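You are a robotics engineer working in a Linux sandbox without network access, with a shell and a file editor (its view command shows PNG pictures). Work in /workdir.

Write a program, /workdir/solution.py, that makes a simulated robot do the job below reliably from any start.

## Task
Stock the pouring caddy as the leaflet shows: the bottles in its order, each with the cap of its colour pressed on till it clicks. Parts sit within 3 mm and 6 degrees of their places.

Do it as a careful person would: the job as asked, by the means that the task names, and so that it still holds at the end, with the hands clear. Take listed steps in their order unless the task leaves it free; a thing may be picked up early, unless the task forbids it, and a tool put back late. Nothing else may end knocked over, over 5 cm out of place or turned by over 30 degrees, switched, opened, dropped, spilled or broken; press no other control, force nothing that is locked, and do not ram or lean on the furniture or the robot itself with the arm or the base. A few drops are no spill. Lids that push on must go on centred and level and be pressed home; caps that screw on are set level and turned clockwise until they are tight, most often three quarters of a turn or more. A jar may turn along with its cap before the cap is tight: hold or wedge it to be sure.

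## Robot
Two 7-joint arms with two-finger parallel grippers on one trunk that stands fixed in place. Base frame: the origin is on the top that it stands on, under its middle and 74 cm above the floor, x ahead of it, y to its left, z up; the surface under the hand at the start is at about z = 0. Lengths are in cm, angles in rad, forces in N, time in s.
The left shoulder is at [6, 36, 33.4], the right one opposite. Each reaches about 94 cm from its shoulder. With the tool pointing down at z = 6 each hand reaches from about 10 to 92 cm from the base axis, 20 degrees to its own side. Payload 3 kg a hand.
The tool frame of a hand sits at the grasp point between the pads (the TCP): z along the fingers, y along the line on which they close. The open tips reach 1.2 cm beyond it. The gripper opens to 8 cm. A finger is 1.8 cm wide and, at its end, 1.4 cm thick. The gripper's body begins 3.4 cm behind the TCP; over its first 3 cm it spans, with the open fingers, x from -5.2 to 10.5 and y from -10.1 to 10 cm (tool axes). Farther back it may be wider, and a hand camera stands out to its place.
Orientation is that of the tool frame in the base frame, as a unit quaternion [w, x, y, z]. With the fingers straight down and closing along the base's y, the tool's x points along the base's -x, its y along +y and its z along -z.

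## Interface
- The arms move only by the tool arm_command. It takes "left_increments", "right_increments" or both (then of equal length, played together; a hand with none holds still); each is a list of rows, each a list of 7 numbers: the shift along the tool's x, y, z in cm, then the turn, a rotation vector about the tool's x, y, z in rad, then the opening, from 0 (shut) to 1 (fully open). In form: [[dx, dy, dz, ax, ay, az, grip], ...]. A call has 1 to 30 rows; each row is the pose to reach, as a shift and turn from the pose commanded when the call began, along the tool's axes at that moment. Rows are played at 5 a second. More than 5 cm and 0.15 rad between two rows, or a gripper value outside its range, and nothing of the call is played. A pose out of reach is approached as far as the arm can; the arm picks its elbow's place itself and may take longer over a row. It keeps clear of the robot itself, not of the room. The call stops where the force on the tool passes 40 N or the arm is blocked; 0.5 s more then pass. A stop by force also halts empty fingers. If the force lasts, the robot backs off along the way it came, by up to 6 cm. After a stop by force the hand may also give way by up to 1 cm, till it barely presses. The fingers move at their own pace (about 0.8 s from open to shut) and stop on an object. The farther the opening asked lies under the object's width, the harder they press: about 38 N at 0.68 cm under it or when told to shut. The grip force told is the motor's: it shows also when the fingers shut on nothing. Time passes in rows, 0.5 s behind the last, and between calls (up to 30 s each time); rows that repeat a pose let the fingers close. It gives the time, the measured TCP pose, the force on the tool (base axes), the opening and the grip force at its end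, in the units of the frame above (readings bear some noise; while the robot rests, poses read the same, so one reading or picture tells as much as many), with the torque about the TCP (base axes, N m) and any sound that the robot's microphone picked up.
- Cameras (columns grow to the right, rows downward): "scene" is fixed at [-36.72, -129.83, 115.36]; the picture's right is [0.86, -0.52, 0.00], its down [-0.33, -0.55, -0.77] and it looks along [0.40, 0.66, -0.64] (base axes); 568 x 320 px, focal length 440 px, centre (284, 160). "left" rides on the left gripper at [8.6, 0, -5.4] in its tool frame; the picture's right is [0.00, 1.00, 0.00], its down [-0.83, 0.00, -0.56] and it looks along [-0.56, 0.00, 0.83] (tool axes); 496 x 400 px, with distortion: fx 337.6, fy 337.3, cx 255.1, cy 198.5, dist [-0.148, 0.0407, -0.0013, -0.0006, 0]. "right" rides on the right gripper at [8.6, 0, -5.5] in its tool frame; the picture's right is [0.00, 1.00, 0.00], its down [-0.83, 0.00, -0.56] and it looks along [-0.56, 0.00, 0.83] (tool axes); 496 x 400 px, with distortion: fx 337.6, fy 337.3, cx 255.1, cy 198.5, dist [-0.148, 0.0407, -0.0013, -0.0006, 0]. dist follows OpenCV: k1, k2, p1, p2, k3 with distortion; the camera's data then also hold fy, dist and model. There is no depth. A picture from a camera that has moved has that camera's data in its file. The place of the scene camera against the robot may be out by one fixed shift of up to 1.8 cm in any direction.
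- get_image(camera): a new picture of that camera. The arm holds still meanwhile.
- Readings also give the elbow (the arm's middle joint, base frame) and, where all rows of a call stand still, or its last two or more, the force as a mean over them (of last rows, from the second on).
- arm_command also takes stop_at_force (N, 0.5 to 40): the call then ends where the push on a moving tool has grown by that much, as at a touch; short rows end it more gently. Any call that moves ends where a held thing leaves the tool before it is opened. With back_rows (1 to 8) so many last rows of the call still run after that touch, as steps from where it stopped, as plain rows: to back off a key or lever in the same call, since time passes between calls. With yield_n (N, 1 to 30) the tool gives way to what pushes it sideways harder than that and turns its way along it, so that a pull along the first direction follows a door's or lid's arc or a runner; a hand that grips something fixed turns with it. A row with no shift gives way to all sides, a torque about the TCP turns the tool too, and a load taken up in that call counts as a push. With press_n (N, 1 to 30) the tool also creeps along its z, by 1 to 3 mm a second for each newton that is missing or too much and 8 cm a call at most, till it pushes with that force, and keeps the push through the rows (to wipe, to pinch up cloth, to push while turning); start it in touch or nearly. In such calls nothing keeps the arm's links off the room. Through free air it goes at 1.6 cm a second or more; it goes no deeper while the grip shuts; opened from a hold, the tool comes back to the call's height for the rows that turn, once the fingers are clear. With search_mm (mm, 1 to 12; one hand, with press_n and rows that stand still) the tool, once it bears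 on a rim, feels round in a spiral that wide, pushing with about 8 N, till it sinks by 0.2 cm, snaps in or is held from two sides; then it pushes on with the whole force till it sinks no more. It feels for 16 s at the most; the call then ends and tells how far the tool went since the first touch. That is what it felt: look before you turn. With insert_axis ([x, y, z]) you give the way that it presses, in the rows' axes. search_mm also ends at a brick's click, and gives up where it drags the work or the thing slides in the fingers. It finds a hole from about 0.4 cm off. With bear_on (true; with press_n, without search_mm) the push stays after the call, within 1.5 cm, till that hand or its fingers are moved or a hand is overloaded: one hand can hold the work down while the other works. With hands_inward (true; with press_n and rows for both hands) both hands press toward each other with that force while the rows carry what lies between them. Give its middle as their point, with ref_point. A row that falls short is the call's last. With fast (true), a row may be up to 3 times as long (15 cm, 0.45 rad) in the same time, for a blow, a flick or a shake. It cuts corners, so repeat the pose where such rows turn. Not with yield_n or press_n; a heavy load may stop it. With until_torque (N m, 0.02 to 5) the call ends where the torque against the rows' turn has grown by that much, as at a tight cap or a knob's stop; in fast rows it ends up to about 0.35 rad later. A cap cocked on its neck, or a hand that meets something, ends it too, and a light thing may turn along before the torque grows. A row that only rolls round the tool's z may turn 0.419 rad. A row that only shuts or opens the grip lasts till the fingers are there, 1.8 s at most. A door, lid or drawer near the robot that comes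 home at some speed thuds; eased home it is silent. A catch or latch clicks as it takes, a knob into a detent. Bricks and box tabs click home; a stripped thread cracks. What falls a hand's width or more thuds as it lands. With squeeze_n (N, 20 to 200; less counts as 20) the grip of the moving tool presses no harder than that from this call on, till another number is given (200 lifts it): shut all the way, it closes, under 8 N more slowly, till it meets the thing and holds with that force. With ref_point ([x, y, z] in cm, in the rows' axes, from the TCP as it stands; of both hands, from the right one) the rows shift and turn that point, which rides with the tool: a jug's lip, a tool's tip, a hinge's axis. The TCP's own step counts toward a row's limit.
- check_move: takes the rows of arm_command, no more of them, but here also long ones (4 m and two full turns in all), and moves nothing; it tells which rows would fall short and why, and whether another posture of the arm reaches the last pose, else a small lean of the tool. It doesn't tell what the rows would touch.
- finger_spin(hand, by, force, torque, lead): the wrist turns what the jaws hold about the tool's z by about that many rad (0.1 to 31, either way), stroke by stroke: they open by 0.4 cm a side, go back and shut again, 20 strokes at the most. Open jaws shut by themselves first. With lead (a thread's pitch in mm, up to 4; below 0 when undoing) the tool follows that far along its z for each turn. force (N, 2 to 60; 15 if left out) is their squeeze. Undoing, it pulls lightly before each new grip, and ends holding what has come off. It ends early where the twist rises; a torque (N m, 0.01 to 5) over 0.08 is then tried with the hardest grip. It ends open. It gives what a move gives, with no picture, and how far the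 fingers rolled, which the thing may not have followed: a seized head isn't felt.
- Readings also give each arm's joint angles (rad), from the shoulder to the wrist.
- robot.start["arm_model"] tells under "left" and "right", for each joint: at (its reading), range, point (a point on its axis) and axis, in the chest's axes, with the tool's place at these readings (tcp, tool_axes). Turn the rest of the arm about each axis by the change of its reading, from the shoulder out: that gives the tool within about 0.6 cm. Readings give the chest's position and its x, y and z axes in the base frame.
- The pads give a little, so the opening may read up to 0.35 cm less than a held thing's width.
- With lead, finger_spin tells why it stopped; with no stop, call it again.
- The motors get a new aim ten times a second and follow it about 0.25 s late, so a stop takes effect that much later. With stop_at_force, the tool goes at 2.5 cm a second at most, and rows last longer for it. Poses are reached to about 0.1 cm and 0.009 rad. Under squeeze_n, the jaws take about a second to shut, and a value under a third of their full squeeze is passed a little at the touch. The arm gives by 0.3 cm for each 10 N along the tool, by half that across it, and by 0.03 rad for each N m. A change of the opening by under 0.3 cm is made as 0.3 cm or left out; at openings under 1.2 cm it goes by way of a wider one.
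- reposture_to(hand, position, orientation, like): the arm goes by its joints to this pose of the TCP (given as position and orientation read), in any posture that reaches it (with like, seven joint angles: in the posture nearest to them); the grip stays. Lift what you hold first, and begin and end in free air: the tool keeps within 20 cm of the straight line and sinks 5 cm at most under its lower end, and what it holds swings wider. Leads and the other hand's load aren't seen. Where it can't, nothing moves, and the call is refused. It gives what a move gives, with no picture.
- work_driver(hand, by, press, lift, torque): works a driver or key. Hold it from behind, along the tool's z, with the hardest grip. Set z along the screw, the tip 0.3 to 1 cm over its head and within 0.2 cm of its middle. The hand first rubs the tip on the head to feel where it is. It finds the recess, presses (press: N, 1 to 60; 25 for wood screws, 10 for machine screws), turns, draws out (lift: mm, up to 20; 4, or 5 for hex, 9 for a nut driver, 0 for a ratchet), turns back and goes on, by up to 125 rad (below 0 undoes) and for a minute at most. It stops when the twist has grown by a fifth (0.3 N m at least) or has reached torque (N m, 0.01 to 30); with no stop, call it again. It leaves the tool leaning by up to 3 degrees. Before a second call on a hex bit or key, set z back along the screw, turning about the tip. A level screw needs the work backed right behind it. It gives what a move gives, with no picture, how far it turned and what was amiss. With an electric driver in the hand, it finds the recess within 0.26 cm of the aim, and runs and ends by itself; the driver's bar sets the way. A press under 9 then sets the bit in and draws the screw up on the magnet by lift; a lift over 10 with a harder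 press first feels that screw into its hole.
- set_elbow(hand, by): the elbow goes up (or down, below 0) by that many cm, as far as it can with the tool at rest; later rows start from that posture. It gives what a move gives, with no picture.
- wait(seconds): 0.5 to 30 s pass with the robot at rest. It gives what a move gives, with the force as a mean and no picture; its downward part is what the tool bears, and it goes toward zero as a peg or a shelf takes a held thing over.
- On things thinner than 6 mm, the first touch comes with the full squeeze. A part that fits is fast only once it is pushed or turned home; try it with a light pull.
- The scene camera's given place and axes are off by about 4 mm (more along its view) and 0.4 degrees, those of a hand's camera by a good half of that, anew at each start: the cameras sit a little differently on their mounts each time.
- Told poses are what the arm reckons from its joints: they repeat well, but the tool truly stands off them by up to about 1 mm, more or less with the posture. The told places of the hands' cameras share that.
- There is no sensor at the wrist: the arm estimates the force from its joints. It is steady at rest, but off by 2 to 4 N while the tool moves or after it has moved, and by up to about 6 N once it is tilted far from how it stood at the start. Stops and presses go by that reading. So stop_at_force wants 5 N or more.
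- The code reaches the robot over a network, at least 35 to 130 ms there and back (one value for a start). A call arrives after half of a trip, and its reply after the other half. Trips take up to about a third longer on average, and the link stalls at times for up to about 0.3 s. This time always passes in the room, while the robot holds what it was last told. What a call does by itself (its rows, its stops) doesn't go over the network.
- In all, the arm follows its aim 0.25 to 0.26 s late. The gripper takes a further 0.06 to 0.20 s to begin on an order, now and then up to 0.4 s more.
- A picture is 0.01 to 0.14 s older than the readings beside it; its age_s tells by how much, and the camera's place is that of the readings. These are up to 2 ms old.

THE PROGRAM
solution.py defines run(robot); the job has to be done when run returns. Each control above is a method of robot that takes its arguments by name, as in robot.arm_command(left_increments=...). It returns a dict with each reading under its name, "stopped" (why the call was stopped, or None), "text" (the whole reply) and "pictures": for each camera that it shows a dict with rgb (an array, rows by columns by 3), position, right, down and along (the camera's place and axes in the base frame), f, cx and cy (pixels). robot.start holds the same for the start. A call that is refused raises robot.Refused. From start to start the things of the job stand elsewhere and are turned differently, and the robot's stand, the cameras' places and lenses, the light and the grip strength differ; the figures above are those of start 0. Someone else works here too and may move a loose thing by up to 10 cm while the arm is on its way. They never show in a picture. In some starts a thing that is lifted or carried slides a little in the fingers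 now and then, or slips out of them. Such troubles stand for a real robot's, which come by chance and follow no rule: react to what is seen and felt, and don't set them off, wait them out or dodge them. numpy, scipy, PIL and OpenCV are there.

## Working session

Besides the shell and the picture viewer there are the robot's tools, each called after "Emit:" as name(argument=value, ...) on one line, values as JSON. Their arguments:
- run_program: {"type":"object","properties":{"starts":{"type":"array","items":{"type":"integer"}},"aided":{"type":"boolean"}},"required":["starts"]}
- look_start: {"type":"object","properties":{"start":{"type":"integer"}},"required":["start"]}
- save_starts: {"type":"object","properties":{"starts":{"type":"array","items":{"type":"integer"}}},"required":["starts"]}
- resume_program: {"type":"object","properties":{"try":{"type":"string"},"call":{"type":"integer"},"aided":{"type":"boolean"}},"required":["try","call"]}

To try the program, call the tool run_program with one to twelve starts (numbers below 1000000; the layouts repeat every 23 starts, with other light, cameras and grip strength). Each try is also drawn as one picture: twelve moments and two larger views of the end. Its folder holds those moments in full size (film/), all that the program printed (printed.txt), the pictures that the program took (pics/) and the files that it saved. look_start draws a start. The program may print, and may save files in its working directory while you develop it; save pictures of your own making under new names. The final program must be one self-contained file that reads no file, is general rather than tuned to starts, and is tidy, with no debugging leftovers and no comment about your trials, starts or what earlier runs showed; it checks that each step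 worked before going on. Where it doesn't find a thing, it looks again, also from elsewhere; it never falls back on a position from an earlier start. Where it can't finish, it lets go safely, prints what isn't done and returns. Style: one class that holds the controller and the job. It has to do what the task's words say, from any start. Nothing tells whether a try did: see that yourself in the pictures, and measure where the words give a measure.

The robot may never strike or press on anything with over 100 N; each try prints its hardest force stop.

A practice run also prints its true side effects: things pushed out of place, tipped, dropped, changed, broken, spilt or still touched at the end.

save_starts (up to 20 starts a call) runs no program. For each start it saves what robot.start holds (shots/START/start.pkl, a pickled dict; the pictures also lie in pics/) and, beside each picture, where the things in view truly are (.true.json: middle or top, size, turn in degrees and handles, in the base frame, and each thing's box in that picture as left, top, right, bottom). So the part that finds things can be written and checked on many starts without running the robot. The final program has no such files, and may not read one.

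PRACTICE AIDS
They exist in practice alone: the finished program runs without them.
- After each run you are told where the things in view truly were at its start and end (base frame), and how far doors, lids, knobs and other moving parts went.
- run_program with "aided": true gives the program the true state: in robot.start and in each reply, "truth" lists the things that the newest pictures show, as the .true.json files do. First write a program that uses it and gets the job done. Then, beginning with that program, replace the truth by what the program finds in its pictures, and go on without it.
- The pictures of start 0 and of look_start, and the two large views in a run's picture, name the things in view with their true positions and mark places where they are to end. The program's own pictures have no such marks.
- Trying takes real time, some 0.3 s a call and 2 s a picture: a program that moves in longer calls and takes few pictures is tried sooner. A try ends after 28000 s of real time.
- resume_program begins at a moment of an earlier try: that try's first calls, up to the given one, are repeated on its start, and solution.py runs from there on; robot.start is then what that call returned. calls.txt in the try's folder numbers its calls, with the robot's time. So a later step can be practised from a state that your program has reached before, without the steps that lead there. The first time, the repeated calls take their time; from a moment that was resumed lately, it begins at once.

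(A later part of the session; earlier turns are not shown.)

View /workdir/runs/012_start0/film.png

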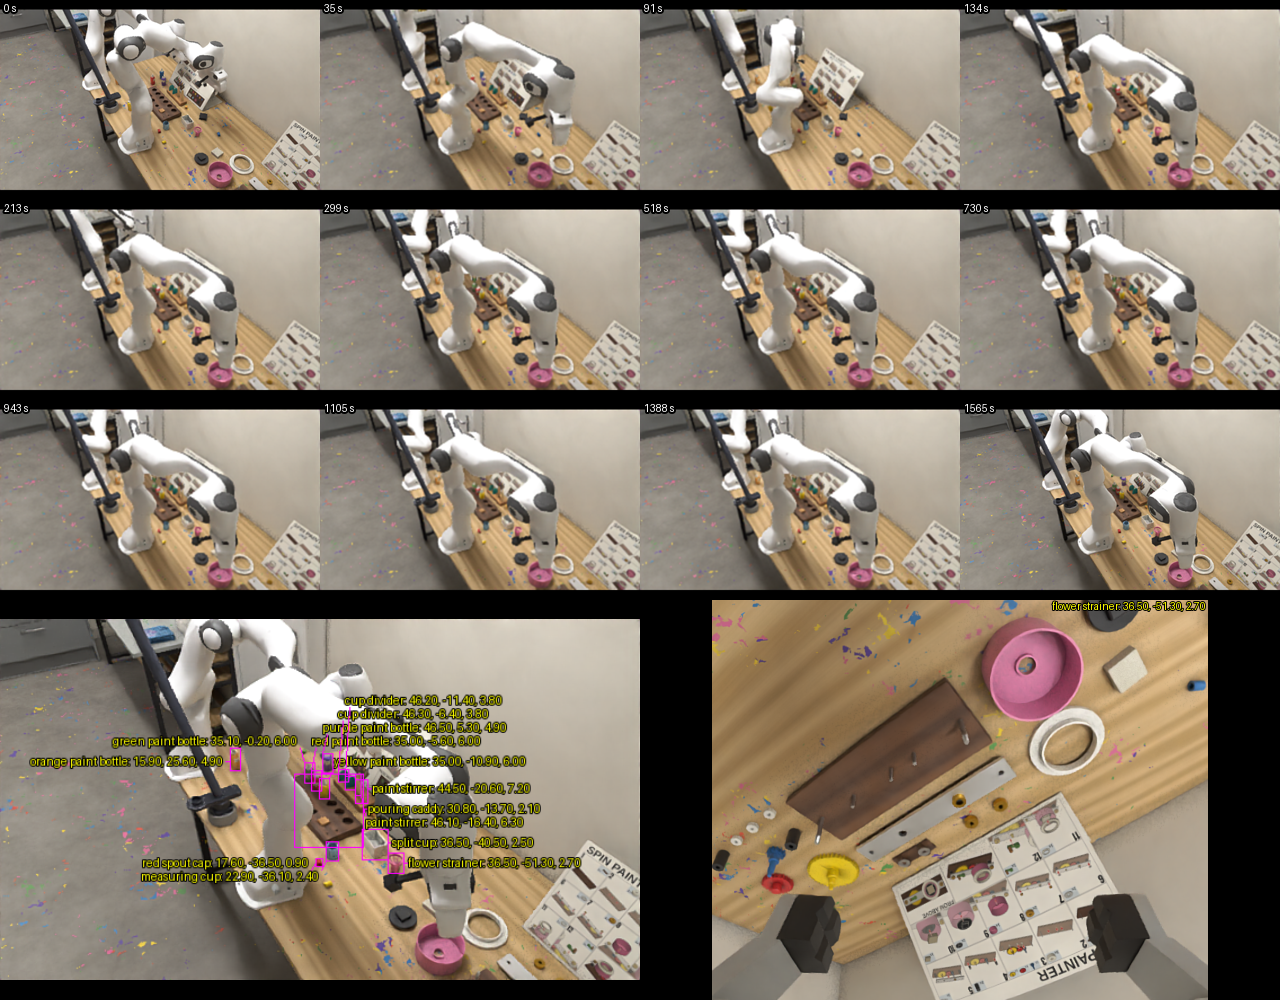

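```bash
cd /workdir && wc -l src/*.py dev/*.py && ls runs
```

```text
   144 src/10_geometry.py
   145 src/20_arms.py
   188 src/30_kit.py
   257 src/40_vision.py
   190 src/50_motion.py
   184 src/60_seeing.py
   219 src/70_handling.py
    69 src/80_job.py
  1396 dev/all.py
    43 dev/base.py
    21 dev/build.py
    10 dev/data.py
    81 dev/dims.py
    30 dev/e1.py
    11 dev/h.py
   145 dev/hook.py
    18 dev/kin.py
    43 dev/lib.py
    21 dev/meas.py
    12 dev/mont.py
    23 dev/rec.py
    31 dev/t1.py
    44 dev/t10.py
    10 dev/t11.py
    15 dev/t12.py
    20 dev/t13.py
    26 dev/t14.py
    13 dev/t15.py
    20 dev/t16.py
    22 dev/t17.py
    22 dev/t18.py
    21 dev/t19.py
    25 dev/t2.py
    19 dev/t20.py
    20 dev/t21.py
     8 dev/t3.py
    19 dev/t4.py
     7 dev/t5.py
    17 dev/t6.py
     7 dev/t7.py
     9 dev/t8.py
     7 dev/t9.py
    41 dev/v.py
    38 dev/x_side.py
    31 dev/x_survey.py
    14 dev/z.py
  3756 total
003_start0
004_start0
005_start0
006_start0
007_start0
007_start9
008_start1
008_start10
008_start11
008_start12
008_start2
008_start3
008_start4
008_start5
008_start6
008_start7
008_start8
009_start13
009_start14
009_start15
009_start16
009_start17
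009_start18
009_start19
009_start20
009_start21
009_start22
010_start0
011_start0
012_start0
012_start10
012_start6
013_start6
```

```bash
cd /workdir && cat src/10_geometry.py src/20_arms.py
```

```text
"""Stocks the pouring caddy as its leaflet shows.

Lengths are in cm, angles in rad, forces in N. A pose is a 4 x 4 matrix. The file has four
layers: rigid motions and solids, the arms' geometry, the kit's shapes with the vision that
fits them to pictures, and the class that drives the robot through the job.
"""
import heapq
import itertools
from collections import namedtuple
from contextlib import suppress
from dataclasses import dataclass, field, replace
from functools import cached_property

import cv2
import numpy as np
from scipy import ndimage
from scipy.spatial.transform import Rotation

# ------------------------------------------------------------------ rigid motions and solids

UP = np.array([0.0, 0.0, 1.0])


def shift(x=0.0, y=0.0, z=0.0):
    pose = np.eye(4)
    pose[:3, 3] = x, y, z
    return pose


def turn(axis, angle):
    """A turn about "x", "y" or "z"; an array of angles gives an array of poses."""
    i, j = {"x": (1, 2), "y": (2, 0), "z": (0, 1)}[axis]
    pose = np.tile(np.eye(4), np.shape(angle) + (1, 1))
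    pose[..., i, i] = pose[..., j, j] = np.cos(angle)
    pose[..., j, i] = np.sin(angle)
    pose[..., i, j] = -np.sin(angle)
    return pose


def motion(six):
    """The pose of a shift and a rotation vector."""
    pose = shift(*six[:3])
    pose[:3, :3] = cv2.Rodrigues(np.array(six[3:], float))[0]
    return pose


def six_of(pose):
    return np.r_[pose[:3, 3], Rotation.from_matrix(pose[:3, :3]).as_rotvec()]


def inverse(pose):
    return np.linalg.inv(pose)


def carry(pose, points):
    """Points moved by a pose, or by each of an array of poses."""
    return np.asarray(points, float) @ np.swapaxes(pose[..., :3, :3], -1, -2) + pose[..., None, :3, 3]


def norm(vectors):
    return np.linalg.norm(vectors, axis=-1)


def unit(vectors):
    return vectors / np.maximum(norm(vectors), 1e-9)[..., None]


def around(count):
    return np.arange(count) * 2 * np.pi / count


def heading(vector):
    return np.arctan2(vector[1], vector[0])


def lean(pose):
    """The angle between a pose's z and the vertical."""
    return np.arccos(np.clip(pose[..., 2, 2], -1, 1))


# A box, or a cylinder about its z, grown all round by pad.
Solid = namedtuple("Solid", "pose half round pad", defaults=(False, 0.0))


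def box(low, high, pose=np.eye(4)):
    low, high = np.array(low, float), np.array(high, float)
    return Solid(pose @ shift(*(low + high) / 2), (high - low) / 2)


def drum(radius, low, high, pose=np.eye(4)):
    return box((-radius, -radius, low), (radius, radius, high), pose)._replace(round=True)


def floor_at(level):
    return box((-200, -200, -50), (200, 200, level))


def balls(spheres):
    return [Solid(shift(*sphere[:3]), np.zeros(3), False, sphere[3]) for sphere in spheres]


class Solids:
    """A set of solids that answers distance and line-of-sight questions."""
    FAR = 5.0

    def __init__(self, solids):
        poses, self.half, self.round, self.pad = (np.array(column) for column in zip(*solids))
        self.axes, self.middle = poses[:, :3, :3], poses[:, :3, 3]
        self.bound = norm(self.half) + self.pad

    def room(self, centres, radii):
        """The least gap to the solids, up to FAR, for each row of spheres."""
        points = centres.reshape(-1, 3)
        radii = np.broadcast_to(radii, centres.shape[:-1]).ravel()
        apart = (points ** 2).sum(1)[:, None] + (self.middle ** 2).sum(1) - 2 * points @ self.middle.T
        i, j = np.nonzero(apart < (radii[:, None] + self.bound + self.FAR) ** 2)
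        local = np.abs(np.einsum("nab,na->nb", self.axes[j], points[i] - self.middle[j]))
        out = local - self.half[j]
        is_round = self.round[j]
        out[is_round, 0] = norm(local[is_round, :2]) - self.half[j[is_round], 0]
        out[is_round, 1] = -99.0
        gaps = norm(np.maximum(out, 0)) + np.minimum(out.max(1), 0) - self.pad[j] - radii[i]
        least = np.full(len(centres), self.FAR)
        np.minimum.at(least, i // centres.shape[1], gaps)
        return least

    def hide(self, eye, points, grow=0.0):
        """Which points the solids hide from the eye."""
        rays = points - eye
        to_middle = self.middle - eye
        along = np.clip(rays @ to_middle.T / (rays ** 2).sum(1)[:, None], 0, 1)
        miss = (to_middle ** 2).sum(1) - 2 * along * (rays @ to_middle.T) + along ** 2 * (rays ** 2).sum(1)[:, None]
        i, j = np.nonzero(miss < (self.bound + grow) ** 2)
        start = np.einsum("nab,na->nb", self.axes[j], -to_middle[j])
        way = np.einsum("nab,na->nb", self.axes[j], rays[i]) + 1e-9
        half = self.half[j] + (self.pad[j] + grow)[:, None]
        ends = np.sort([(-half - start) / way, (half - start) / way], axis=0)
        enter, leave = np.maximum(ends[0].max(1), 0), np.minimum(ends[1].min(1), 1)
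        nearest = np.clip(-(start * way)[:, :2].sum(1) / (way[:, :2] ** 2).sum(1), enter, leave)
        off_axis = norm(start[:, :2] + nearest[:, None] * way[:, :2])
        hit = (enter < leave) & (~self.round[j] | (off_axis < half[:, 0]))
        return np.bincount(i[hit], minlength=len(points)) > 0


# ---------------------------------------------------------------------------------- the arms

HANDS = ("left", "right")
OTHER = {"left": "right", "right": "left"}
ARM_FOOT = {"left": shift(6, 36, 0.1), "right": shift(6, -36, 0.1)}
# Each link's frame in that of the link before, and how joint readings map to their turns.
LINK_STEPS = [shift(*offset) @ turn("x", twist * np.pi / 2) for offset, twist in (
    ((0, 0, 33.3), 0), ((0, 0, 0), -1), ((0, -31.6, 0), 1), ((8.25, 0, 0), 1),
    ((-8.25, 38.4, 0), -1), ((0, 0, 0), 1), ((8.8, 0, 0), 1))]
JOINT_SIGN = {"left": np.array([-1, 1, -1, -1, -1, -1, -1]), "right": np.array([1, 1, 1, -1, 1, -1, 1])}
JOINT_ZERO = {"left": np.pi * np.array([0, 0, 0, 0, 0, 1, -0.25]), "right": np.pi * np.array([0, 0, 0, 0, 0, 1, 0.25])}
TOOL_STEP = {"left": shift(z=20.72) @ turn("z", 1.25 * np.pi), "right": shift(z=20.72) @ turn("z", 0.75 * np.pi)}
JOINT_LOW = np.array([-2.86, -1.72, -2.86, 0.45, -2.86, -0.57, -3.64])
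JOINT_HIGH = np.array([2.86, 1.72, 2.86, 3.03, 2.86, 2.45, 2.07])
# Out of the way, pointing sideways, with the shoulder's housing set along x or along y.
PARKS = np.array([[-1.3, -0.1, 0, 1.9, 0, 1.3, -0.8], [0, -0.2, -1.4, 1.9, 0, 1.3, -0.8]])
DOWN = turn("y", np.pi)
CAMERA = shift(8.57, 0, -5.54) @ turn("y", -0.5974) @ turn("z", np.pi / 2)
FULL_GAP = 8.0


def beads(start, end, radius, count):
    return [(*point, radius) for point in np.linspace(start, end, count)]


LINK_SPHERES = {
    1: beads((0, 0, -18), (0, 0, -11), 5.8, 3) + beads((0, -2, -7), (0, -7, 0), 6.0, 3),
    2: beads((0, 0, 7), (0, -7, 2), 6.0, 3) + beads((0, -11, 0), (0, -19, 0), 5.8, 3),
    3: beads((0, 0, -12), (0, 0, -8), 5.8, 2) + beads((3, 2, -4), (8.25, 6, 0), 5.8, 3),
    4: beads((0, 0, 6), (-5, 4, 2), 5.8, 3) + beads((-8.25, 8, 0), (-8.25, 12, 0), 5.8, 2),
    5: (beads((0, 0, -26), (0, 2, -20), 5.8, 3) + beads((0, 6, -16), (0, 8, -5), 4.2, 4)
        + beads((0, 4, 0), (0, 7.5, 0), 5.2, 2)),
    6: beads((0, 0, -1), (5, 0, 0), 5.3, 2) + beads((8.8, -2, 0), (8.8, 4, 0), 4.9, 3)}
HAND_SPHERES = np.array(
    beads((0, 0, -13.3), (0, 0, -16), 4.6, 2) + beads((0, -7, -13.3), (0, 7, -13.3), 2.7, 5)
    + [bead for z in (-5.8, -8.0, -10.0) for bead in beads((0, -8, z), (0, 8, z), 2.4, 9)]
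    + [bead for x in (-1.1, 1.1) for bead in beads((x, -9.2, -4.45), (x, 9.2, -4.45), 1.05, 13)]
    + [bead for y in (-0.9, 0.9) for bead in beads((-4.3, y, -5.2), (-4.3, y, -7.4), 1.15, 3)]
    + beads((3.5, 0, -9.1), (7.2, 0, -7.6), 0.9, 3) + [(9.2, 0, -6.6, 2.2)])
FINGER_SPHERES = np.array(
    [(x, y, z, 0.48) for x in (-0.45, 0.45) for y in (0.48, 0.95) for z in (0.72, -0.05)]
    + [(x, y, z, r) for x in (-0.4, 0.4) for y, z, r in ((1.4, -1.0, 0.6), (1.9, -1.9, 0.7))] + [(0, 1.8, -2.8, 1.0)])
# The arms' feet and columns, and the camera mast between them.
TRUNK = [solid for foot in ARM_FOOT.values() for solid in (
    drum(7.3, 0, 4, foot), drum(6.1, 0, 20, foot),
    box((-15.5, -9.5, 0), (1, 9.5, 1.5), foot), box((-14, -7.5, 0), (0, 7.5, 11), foot))] + [
    drum(4.9, 0, 8), box((-11, -2.8, 8), (7.5, 2.8, 11.2)), box((-45, -2.5, 11), (2.5, 2.5, 110))]


def link_frames(hand, postures):
    """For each posture the frames of the seven links (1 to 7) and of the tool (8)."""
    angles = np.atleast_2d(postures) * JOINT_SIGN[hand] + JOINT_ZERO[hand]
    turns = turn("z", angles)
    frames = [np.broadcast_to(ARM_FOOT[hand], (len(angles), 4, 4))]
    for joint, step in enumerate(LINK_STEPS):
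        frames.append(frames[-1] @ step @ turns[:, joint])
    return np.stack(frames + [frames[-1] @ TOOL_STEP[hand]], axis=1)


def tool_at(hand, posture):
    return link_frames(hand, posture)[0, 8]


def link_spheres(frames, links):
    spheres = [np.array(LINK_SPHERES[link]) for link in links]
    centres = [carry(frames[:, link], own[:, :3]) for link, own in zip(links, spheres)]
    return np.concatenate(centres, axis=1), np.concatenate(spheres)[:, 3]


def hand_spheres(gap):
    finger = FINGER_SPHERES + (0, gap / 2, 0, 0)
    return np.vstack([HAND_SPHERES, finger, finger * (1, -1, 1, 1)])


def arm_solids(hand, posture, with_hand=True):
    frames = link_frames(hand, posture)
    centres, radii = link_spheres(frames, LINK_SPHERES)
    gripper = [box((-5.3, -10.3, -18), (11, 10.3, 1.2), frames[0, 8])] if with_hand else []
    return balls(np.c_[centres[0], radii]) + gripper


def finger_solids(tool, gap):
    return [box(low, high, tool @ turn("z", side) @ shift(y=gap / 2)) for side in (0, np.pi) for low, high in (
        ((-0.9, 0, -0.55), (0.9, 1.4, 1.2)), ((-1, 0.7, -1.6), (1, 2.3, -0.55)), ((-1.05, 0, -3.4), (1.05, 2.7, -1.6)))]


def limit_room(postures):
    return np.minimum(postures - JOINT_LOW, JOINT_HIGH - postures)


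def solve_postures(hand, tools, steps=65):
    """The postures that reach each tool pose, sampled over the last joint: (postures, pose index)."""
    last = np.linspace(-2.8, 2.8, steps)
    wrist = (tools @ inverse(TOOL_STEP[hand]))[:, None] @ inverse(LINK_STEPS[6] @ turn("z", last))
    index, last = np.repeat(np.arange(len(tools)), steps), np.tile(last, len(tools))
    wrist = wrist.reshape(-1, 4, 4)
    shoulder = np.einsum("nab,na->nb", wrist[:, :3, :3], (ARM_FOOT[hand] @ LINK_STEPS[0])[:3, 3] - wrist[:, :3, 3])
    upper, fore = np.hypot(31.6, 8.25), np.hypot(38.4, 8.25)
    with np.errstate(invalid="ignore"):
        elbow = (np.arccos((upper ** 2 + fore ** 2 - norm(shoulder) ** 2) / (2 * upper * fore))
                 - np.pi - np.arctan(8.25 / 31.6) - np.arctan(8.25 / 38.4))
        across = 8.25 - 8.25 * np.cos(elbow) - 31.6 * np.sin(elbow)
        along = 8.25 * np.sin(elbow) - 31.6 * np.cos(elbow) - 38.4
        roll = np.arcsin(shoulder[:, 2] / across)
    real = np.isfinite(roll)
    index, last, wrist, shoulder, elbow, across, along, roll = (
        values[real] for values in (index, last, wrist, shoulder, elbow, across, along, roll))
    found = []
    for fifth in (roll, np.pi - roll):
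        sixth = np.arctan2(along, across * np.cos(fifth)) - np.arctan2(shoulder[:, 1], shoulder[:, 0])
        chain = LINK_STEPS[3] @ turn("z", elbow) @ LINK_STEPS[4] @ turn("z", fifth) @ LINK_STEPS[5] @ turn("z", sixth)
        axes = wrist[:, :3, :3] @ np.swapaxes(chain[:, :3, :3], 1, 2)
        for side in (1, -1):
            found.append(np.c_[np.arctan2(side * axes[:, 1, 2], side * axes[:, 0, 2]), side * lean(axes),
                               np.arctan2(side * axes[:, 2, 1], -side * axes[:, 2, 0]), elbow, fifth, sixth, last])
    middle = (JOINT_LOW + JOINT_HIGH) / 2
    postures = ((np.vstack(found) - JOINT_ZERO[hand]) * JOINT_SIGN[hand] - middle + np.pi) % (2 * np.pi) - np.pi + middle
    allowed = limit_room(postures).min(1) > 0.04
    return postures[allowed], np.tile(index, 4)[allowed]


def posture_cost(postures, start):
    """Low for postures that are near the start, far from the limits and not contorted."""
    return (0.5 * np.abs(postures - start).max(-1) + 1.5 * np.exp(-limit_room(postures) / 0.12).sum(-1)
            + np.abs(postures) @ (0.05, 0.1, 0.25, 0, 0.15, 0, 0))


def shifted(hand, postures, offsets):
    """For each posture those through which the tool shifts by the offsets in turn, and how many it can follow."""
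    start, path, sound = link_frames(hand, postures)[:, 8], [], []
    for offset in offsets:
        for _ in range(2):
            frames = link_frames(hand, postures)
            tools = frames[:, 8]
            twist = np.cross(tools[:, :3, :3], start[:, :3, :3], axis=1).sum(2) / 2
            error = np.c_[((start - tools)[:, :3, 3] + offset) / 100, twist]
            axes = frames[:, 1:8, :3, 2] * JOINT_SIGN[hand][:, None]
            levers = np.dstack([np.cross(axes, tools[:, None, :3, 3] - frames[:, 1:8, :3, 3]) / 100, axes])
            step = (levers @ np.linalg.solve(np.swapaxes(levers, 1, 2) @ levers + 1e-4 * np.eye(6), error[..., None]))[..., 0]
            postures = postures + step
        path.append(postures)
        sound.append((np.abs(step).max(1) < 0.02) & (limit_room(postures).min(1) > 0.03))
    return np.stack(path, axis=1), np.cumprod(sound, axis=0).sum(0)
```

```bash
cd /workdir && cat src/30_kit.py
```

```text
# ----------------------------------------------------------------------------------- the kit

# A convex piece of a thing's outline. Its colour gates the search for its edges ("own" is the
# thing's colour); light is +1 or -1 if it is known to be lighter or darker than what is around it.
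Part = namedtuple("Part", "points colour light", defaults=("own", 0))
# A way to hold a thing: the tool's pose in the thing's frame and the width between the pads.
# In a loose grip the thing may twist, so that is good only for taking it to a handier place.
Grip = namedtuple("Grip", "pose width cost loose", defaults=(False,))
ROUND = 24
UPRIGHT, ON_SIDE, ON_FACE, ON_HEAD = np.eye(4), turn("y", -np.pi / 2), turn("x", np.pi / 2), turn("y", np.pi)


def lathe(*profile, at=(0, 0)):
    return np.array([(at[0] + r * np.cos(a), at[1] + r * np.sin(a), z) for r, z in profile for a in around(32)])


def block(width, depth, *heights, at=(0, 0)):
    return np.array([(at[0] + i * width / 2, at[1] + j * depth / 2, z) for i in (-1, 1) for j in (-1, 1) for z in heights])


def blade(*profile):
    """A 3 mm plate in the xz plane, from half widths and heights."""
    return np.array([(i * half, j * 0.15, z) for half, z in profile for i in (-1, 1) for j in (-1, 1)])


def grips(width, *ways, cost=0.0, frame=UPRIGHT):
    """Grips that close along y, from (tilt in degrees toward x, TCP x, TCP z), each with the camera on either side."""
    return [Grip(frame @ shift(x, 0, z) @ turn("y", np.radians(tilt)) @ DOWN @ turn("z", side), width, cost + min(abs(tilt) / 15, 3))
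            for tilt, x, z in ways for side in (0, np.pi)]


def opening_for(grip):
    return max(grip.width + 0.9, 1.3)


def with_load(spheres, thing, grip):
    own = thing.shape.spheres
    return np.vstack([spheres, np.c_[carry(inverse(grip.pose), own[:, :3]), own[:, 3]]])


@dataclass(frozen=True, eq=False)
class Shape:
    """A kind of thing, in a frame that stands on the middle of its foot as it does in the caddy."""
    name: str
    parts: list
    solids: list
    spins: int = 2       # Turns about z under which it looks the same.
    grips: list = ()
    lies: list = (UPRIGHT,)  # How it can rest on a table, the usual way first.
    entry: float = 2.1   # Height over its seat at which it starts to slide in.
    sure: float = 0.15   # Score from which a sighting of it counts.

    @cached_property
    def points(self):
        return np.vstack([part.points for part in self.parts])

    @cached_property
    def middle(self):
        return (self.points.min(0) + self.points.max(0)) / 2

    @cached_property
    def radius(self):
        return norm(self.points - self.middle).max()

    @cached_property
    def clearing(self):
        """How far a hand goes straight up from it, or with it, before it may go sideways."""
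        return max(self.entry, 1.8) + 0.8

    @cached_property
    def probes(self):
        """Points spread through its first part."""
        points = self.parts[0].points
        return points[np.random.default_rng(0).integers(len(points), size=(60, 3))].mean(1)

    @cached_property
    def turns(self):
        return turn("z", around(self.spins))

    @cached_property
    def rests(self):
        """Its poses on a table, with its middle over the origin."""
        centred = [pose @ shift(*-self.middle) for pose in self.lies]
        return [shift(z=-carry(pose, self.points)[:, 2].min()) @ pose for pose in centred]

    @cached_property
    def spheres(self):
        half = self.points.max(0) - self.middle
        radius = half.min() if half.min() > 0.5 else 0.6
        spots = [np.linspace(radius - size, size - radius, int(np.ceil(size / radius - 0.1))) if size > 1.1 * radius else [0] for size in half]
        return np.array([(*self.middle + spot, 1.15 * radius + 0.1) for spot in itertools.product(*spots)])


ORDER = ("green", "red", "yellow", "purple", "orange", "blue")
DECK, FLOOR = 3.2, 1.1
WELLS = [(u, 4.2) for u in (-13.5, -8.1, -2.7, 2.7, 8.1, 13.5)]
POCKET, CUP_HOLE, STRAINER_HOLE, POST = (-11.8, -3.4), (-3.6, -3.4), (3.2, -3.4), (10.0, -3.4)
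SLOTS = [(15.5, -1.6), (15.5, -5.2)]
RIBS = (-1.3, 1.3)
RACK_SLOTS = [shift(u, 0, 0.5) @ turn("z", np.pi / 2) for u in (-7.5, -2.5, 2.5, 7.5)]

CADDY = Shape(
    "caddy",
    [Part(block(35.6, 15, 0, DECK), light=-1), Part(block(35.6, 15, DECK), None), Part(block(3.18, 3.18, 4.2, at=POST), None, 1),
     Part(block(7.94, 5.14, DECK, at=POCKET), None), *(Part(block(1.87, 0.42, DECK, at=at), None, -1) for at in SLOTS),
     *(Part(lathe((r, DECK), at=at), None) for at, r in [(CUP_HOLE, 1.96), (STRAINER_HOLE, 1.25)] + [(at, 1.85) for at in WELLS])],
    [box((-17.8, -7.5, 0), (17.8, 7.5, DECK)), box((-1.6, -1.6, DECK), (1.6, 1.6, 4.2), shift(*POST))], spins=1, sure=0.3)
LEAFLET = Shape("leaflet", [Part(block(15, 42, 0, at=(7.5, 0)))], [box((0, -21.5, 0), (13, 21.5, 30.5), turn("y", np.pi / 6))])
RACK = Shape("rack", [Part(block(19, 6, 2.5), None), Part(block(19, 6, 0, 2.5), None, -1)], [box((-9.5, -3, 0), (9.5, 3, 2.5))], spins=1)
BOTTLE = Shape(
    "bottle",
    [Part(lathe((1.7, 0), (1.8, 0.15), (1.8, 6.0), (1.65, 6.5), (1.2, 7.0))),
     Part(lathe((1.13, 7.0), (1.13, 8.0)), "white"), Part(lathe((0.48, 8.0), (0.2, 9.8)), "white")],
    [drum(1.8, 0, 6.4), drum(1.4, 6.4, 7), drum(1.13, 7, 8), drum(0.4, 8, 9.8)], ROUND,
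    grips(2.26, (0, 0, 8.25), (20, 0, 8.45), (35, 0, 8.5)) + grips(3.6, (45, 0.3, 5.5), (60, 0.3, 4.5), (90, 0, 4), cost=1),
    [UPRIGHT, ON_SIDE], sure=0.11)
CAP = Shape(
    "cap", [Part(lathe((0.85, 0), (0.85, 2.15), (0.65, 2.4)))], [drum(0.85, 0, 2.4)], ROUND,
    grips(1.7, (0, 0, 1.9), (45, 0.75, 1.55), (90, 0.5, 1.2), (135, 0.2, 0.9), (180, 0, 0.5)),
    [ON_SIDE, UPRIGHT, ON_HEAD], entry=1.8, sure=0.27)
SPLIT_CUP = Shape(
    "split cup", [Part(block(5, 7.8, 0, 5)), Part(block(5, 7.8, 5), None, 1)],
    [box((-2.5, -3.9, 0), (2.5, 3.9, 0.3))] + [box(low, high, turn("z", side)) for side in (0, np.pi) for low, high in (
        ((2.2, -3.9, 0), (2.5, 3.9, 5)), ((-2.5, 3.6, 0), (2.5, 3.9, 5)))],
    grips=grips(0.3, (0, 0, 4.7), *((side * tilt, side * x, 4.9) for tilt, x in ((20, 0.4), (40, 0.8)) for side in (-1, 1)), frame=shift(y=3.75))
    + grips(5, (0, 0, 4.5), (0, 2.8, 4.5), (30, 3.0, 4.5), cost=1, frame=turn("z", np.pi / 2)), sure=0.3)
DIVIDER = Shape(
    "divider", [Part(blade((2.15, 0), (2.15, 4.9), (1.1, 6.6)))], [box((-2.15, -0.15, 0), (2.15, 0.15, 5.7)), box((-1.4, -0.15, 5.7), (1.4, 0.15, 6.6))],
    grips=grips(0.3, (0, 0, 6.3)) + grips(0.3, (12, 2.2, 5.4), (18, 2.1, 5.6), (25, 2.0, 5.8), (35, 1.7, 6.1), cost=0.5),
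    lies=[ON_FACE], entry=4.7)
STIRRER = Shape(
    "stirrer", [Part(blade((0.55, 0), (0.9, 0.4), (0.9, 11.1), (0.55, 11.5)), None)], [box((-0.9, -0.15, 0), (0.9, 0.15, 11.5))],
    lies=[ON_FACE],
    grips=grips(0.3, *((tilt, 0, 10.6) for tilt in (0, 20, 40, 60))) + grips(1.8, (0, 0, 10.6), (20, 0, 10.6), (40, 0, 10.6), cost=2, frame=turn("z", np.pi / 2)))
CANVAS = Shape("canvas", [Part(block(5, 5, 0, 1.8), light=-1)], [box((-2.5, -2.5, 0), (2.5, 2.5, 1.8))], 4,
               grips(5, (0, 0, 1.45), (0, 1.2, 1.7), (20, 0, 1.7), (20, 1.2, 1.7), (35, 0.8, 1.7), (50, 0.8, 1.7)), entry=1.0, sure=0.25)
STRAINER = Shape(
    "strainer", [Part(lathe((2.4, 4.4), (2.4, 5.3))), Part(lathe((1.1, 0), (1.2, 0.2), (1.2, 2.4)))],
    [drum(1.2, 0, 2.6), drum(1.8, 2.6, 4.0), drum(2.4, 4.0, 5.3)], ROUND, grips(4.8, (0, 0, 5.1), (20, 0, 5.2), (35, 0, 5.2), (50, 0, 5.2)))
MEASURING_CUP = Shape("measuring cup", [Part(lathe((1.9, 0), (1.9, 4.8)))], [drum(1.9, 0, 4.8)], ROUND,
                      grips(3.8, (0, 0, 4.4), (20, 0, 4.4), (35, 0, 4.4), (50, 0, 4.4)), sure=0.2)
PAD_PROFILE = [(0.947, -0.589)] + [(0.377 + 0.57 * np.cos(a), 0.566 + 0.57 * np.sin(a)) for a in np.linspace(0, np.pi / 2, 5)]
PADS = Shape("open pads", [Part(np.array([(i * x, side * y, z) for x, z in PAD_PROFILE for i in (-1, 1) for y in (4.04, 4.91)]), None, -1)
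                           for side in (-1, 1)], [])


@dataclass(eq=False)
class Thing:
    shape: Shape
    colour: str
    pose: np.ndarray = None   # None while it is lost or in a hand.
    host: "Thing" = None      # What it belongs in or on,
    seat: np.ndarray = None   # and where, in that thing's frame.
    base: "Thing" = None      # What it is in or on now.

    def __str__(self):
        return f"{self.colour} {self.shape.name}"

    @property
    def middle(self):
        return carry(self.pose, [self.shape.middle])[0]

    @property
    def probes(self):
        return carry(self.pose, self.shape.probes)

    @property
    def solids(self):
        return [solid._replace(pose=self.pose @ solid.pose) for solid in self.shape.solids]

    @property
    def goal(self):
        return self.host.pose @ self.seat


def stock_list(caddy):
    """The things that go into the caddy, in the order of the leaflet's steps."""
    def thing(shape, colour, host, at, height, angle=0.0):
        return Thing(shape, colour, None, host, shift(*at, height) @ turn("z", angle))

    bottles = [thing(BOTTLE, colour, caddy, well, FLOOR) for colour, well in zip(ORDER, WELLS)]
    cup = thing(SPLIT_CUP, "white", caddy, POCKET, FLOOR, np.pi / 2)
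    return [*bottles, *(thing(CAP, bottle.colour, bottle, (0, 0), 8.0) for bottle in bottles),
            cup, *(thing(DIVIDER, "teal", cup, (0, rib), 0.3) for rib in RIBS),
            thing(CANVAS, "black", caddy, POST, DECK), thing(STRAINER, "pink", caddy, STRAINER_HOLE, FLOOR),
            thing(MEASURING_CUP, "sky", caddy, CUP_HOLE, FLOOR), *(thing(STIRRER, "wood", caddy, slot, FLOOR) for slot in SLOTS)]
```

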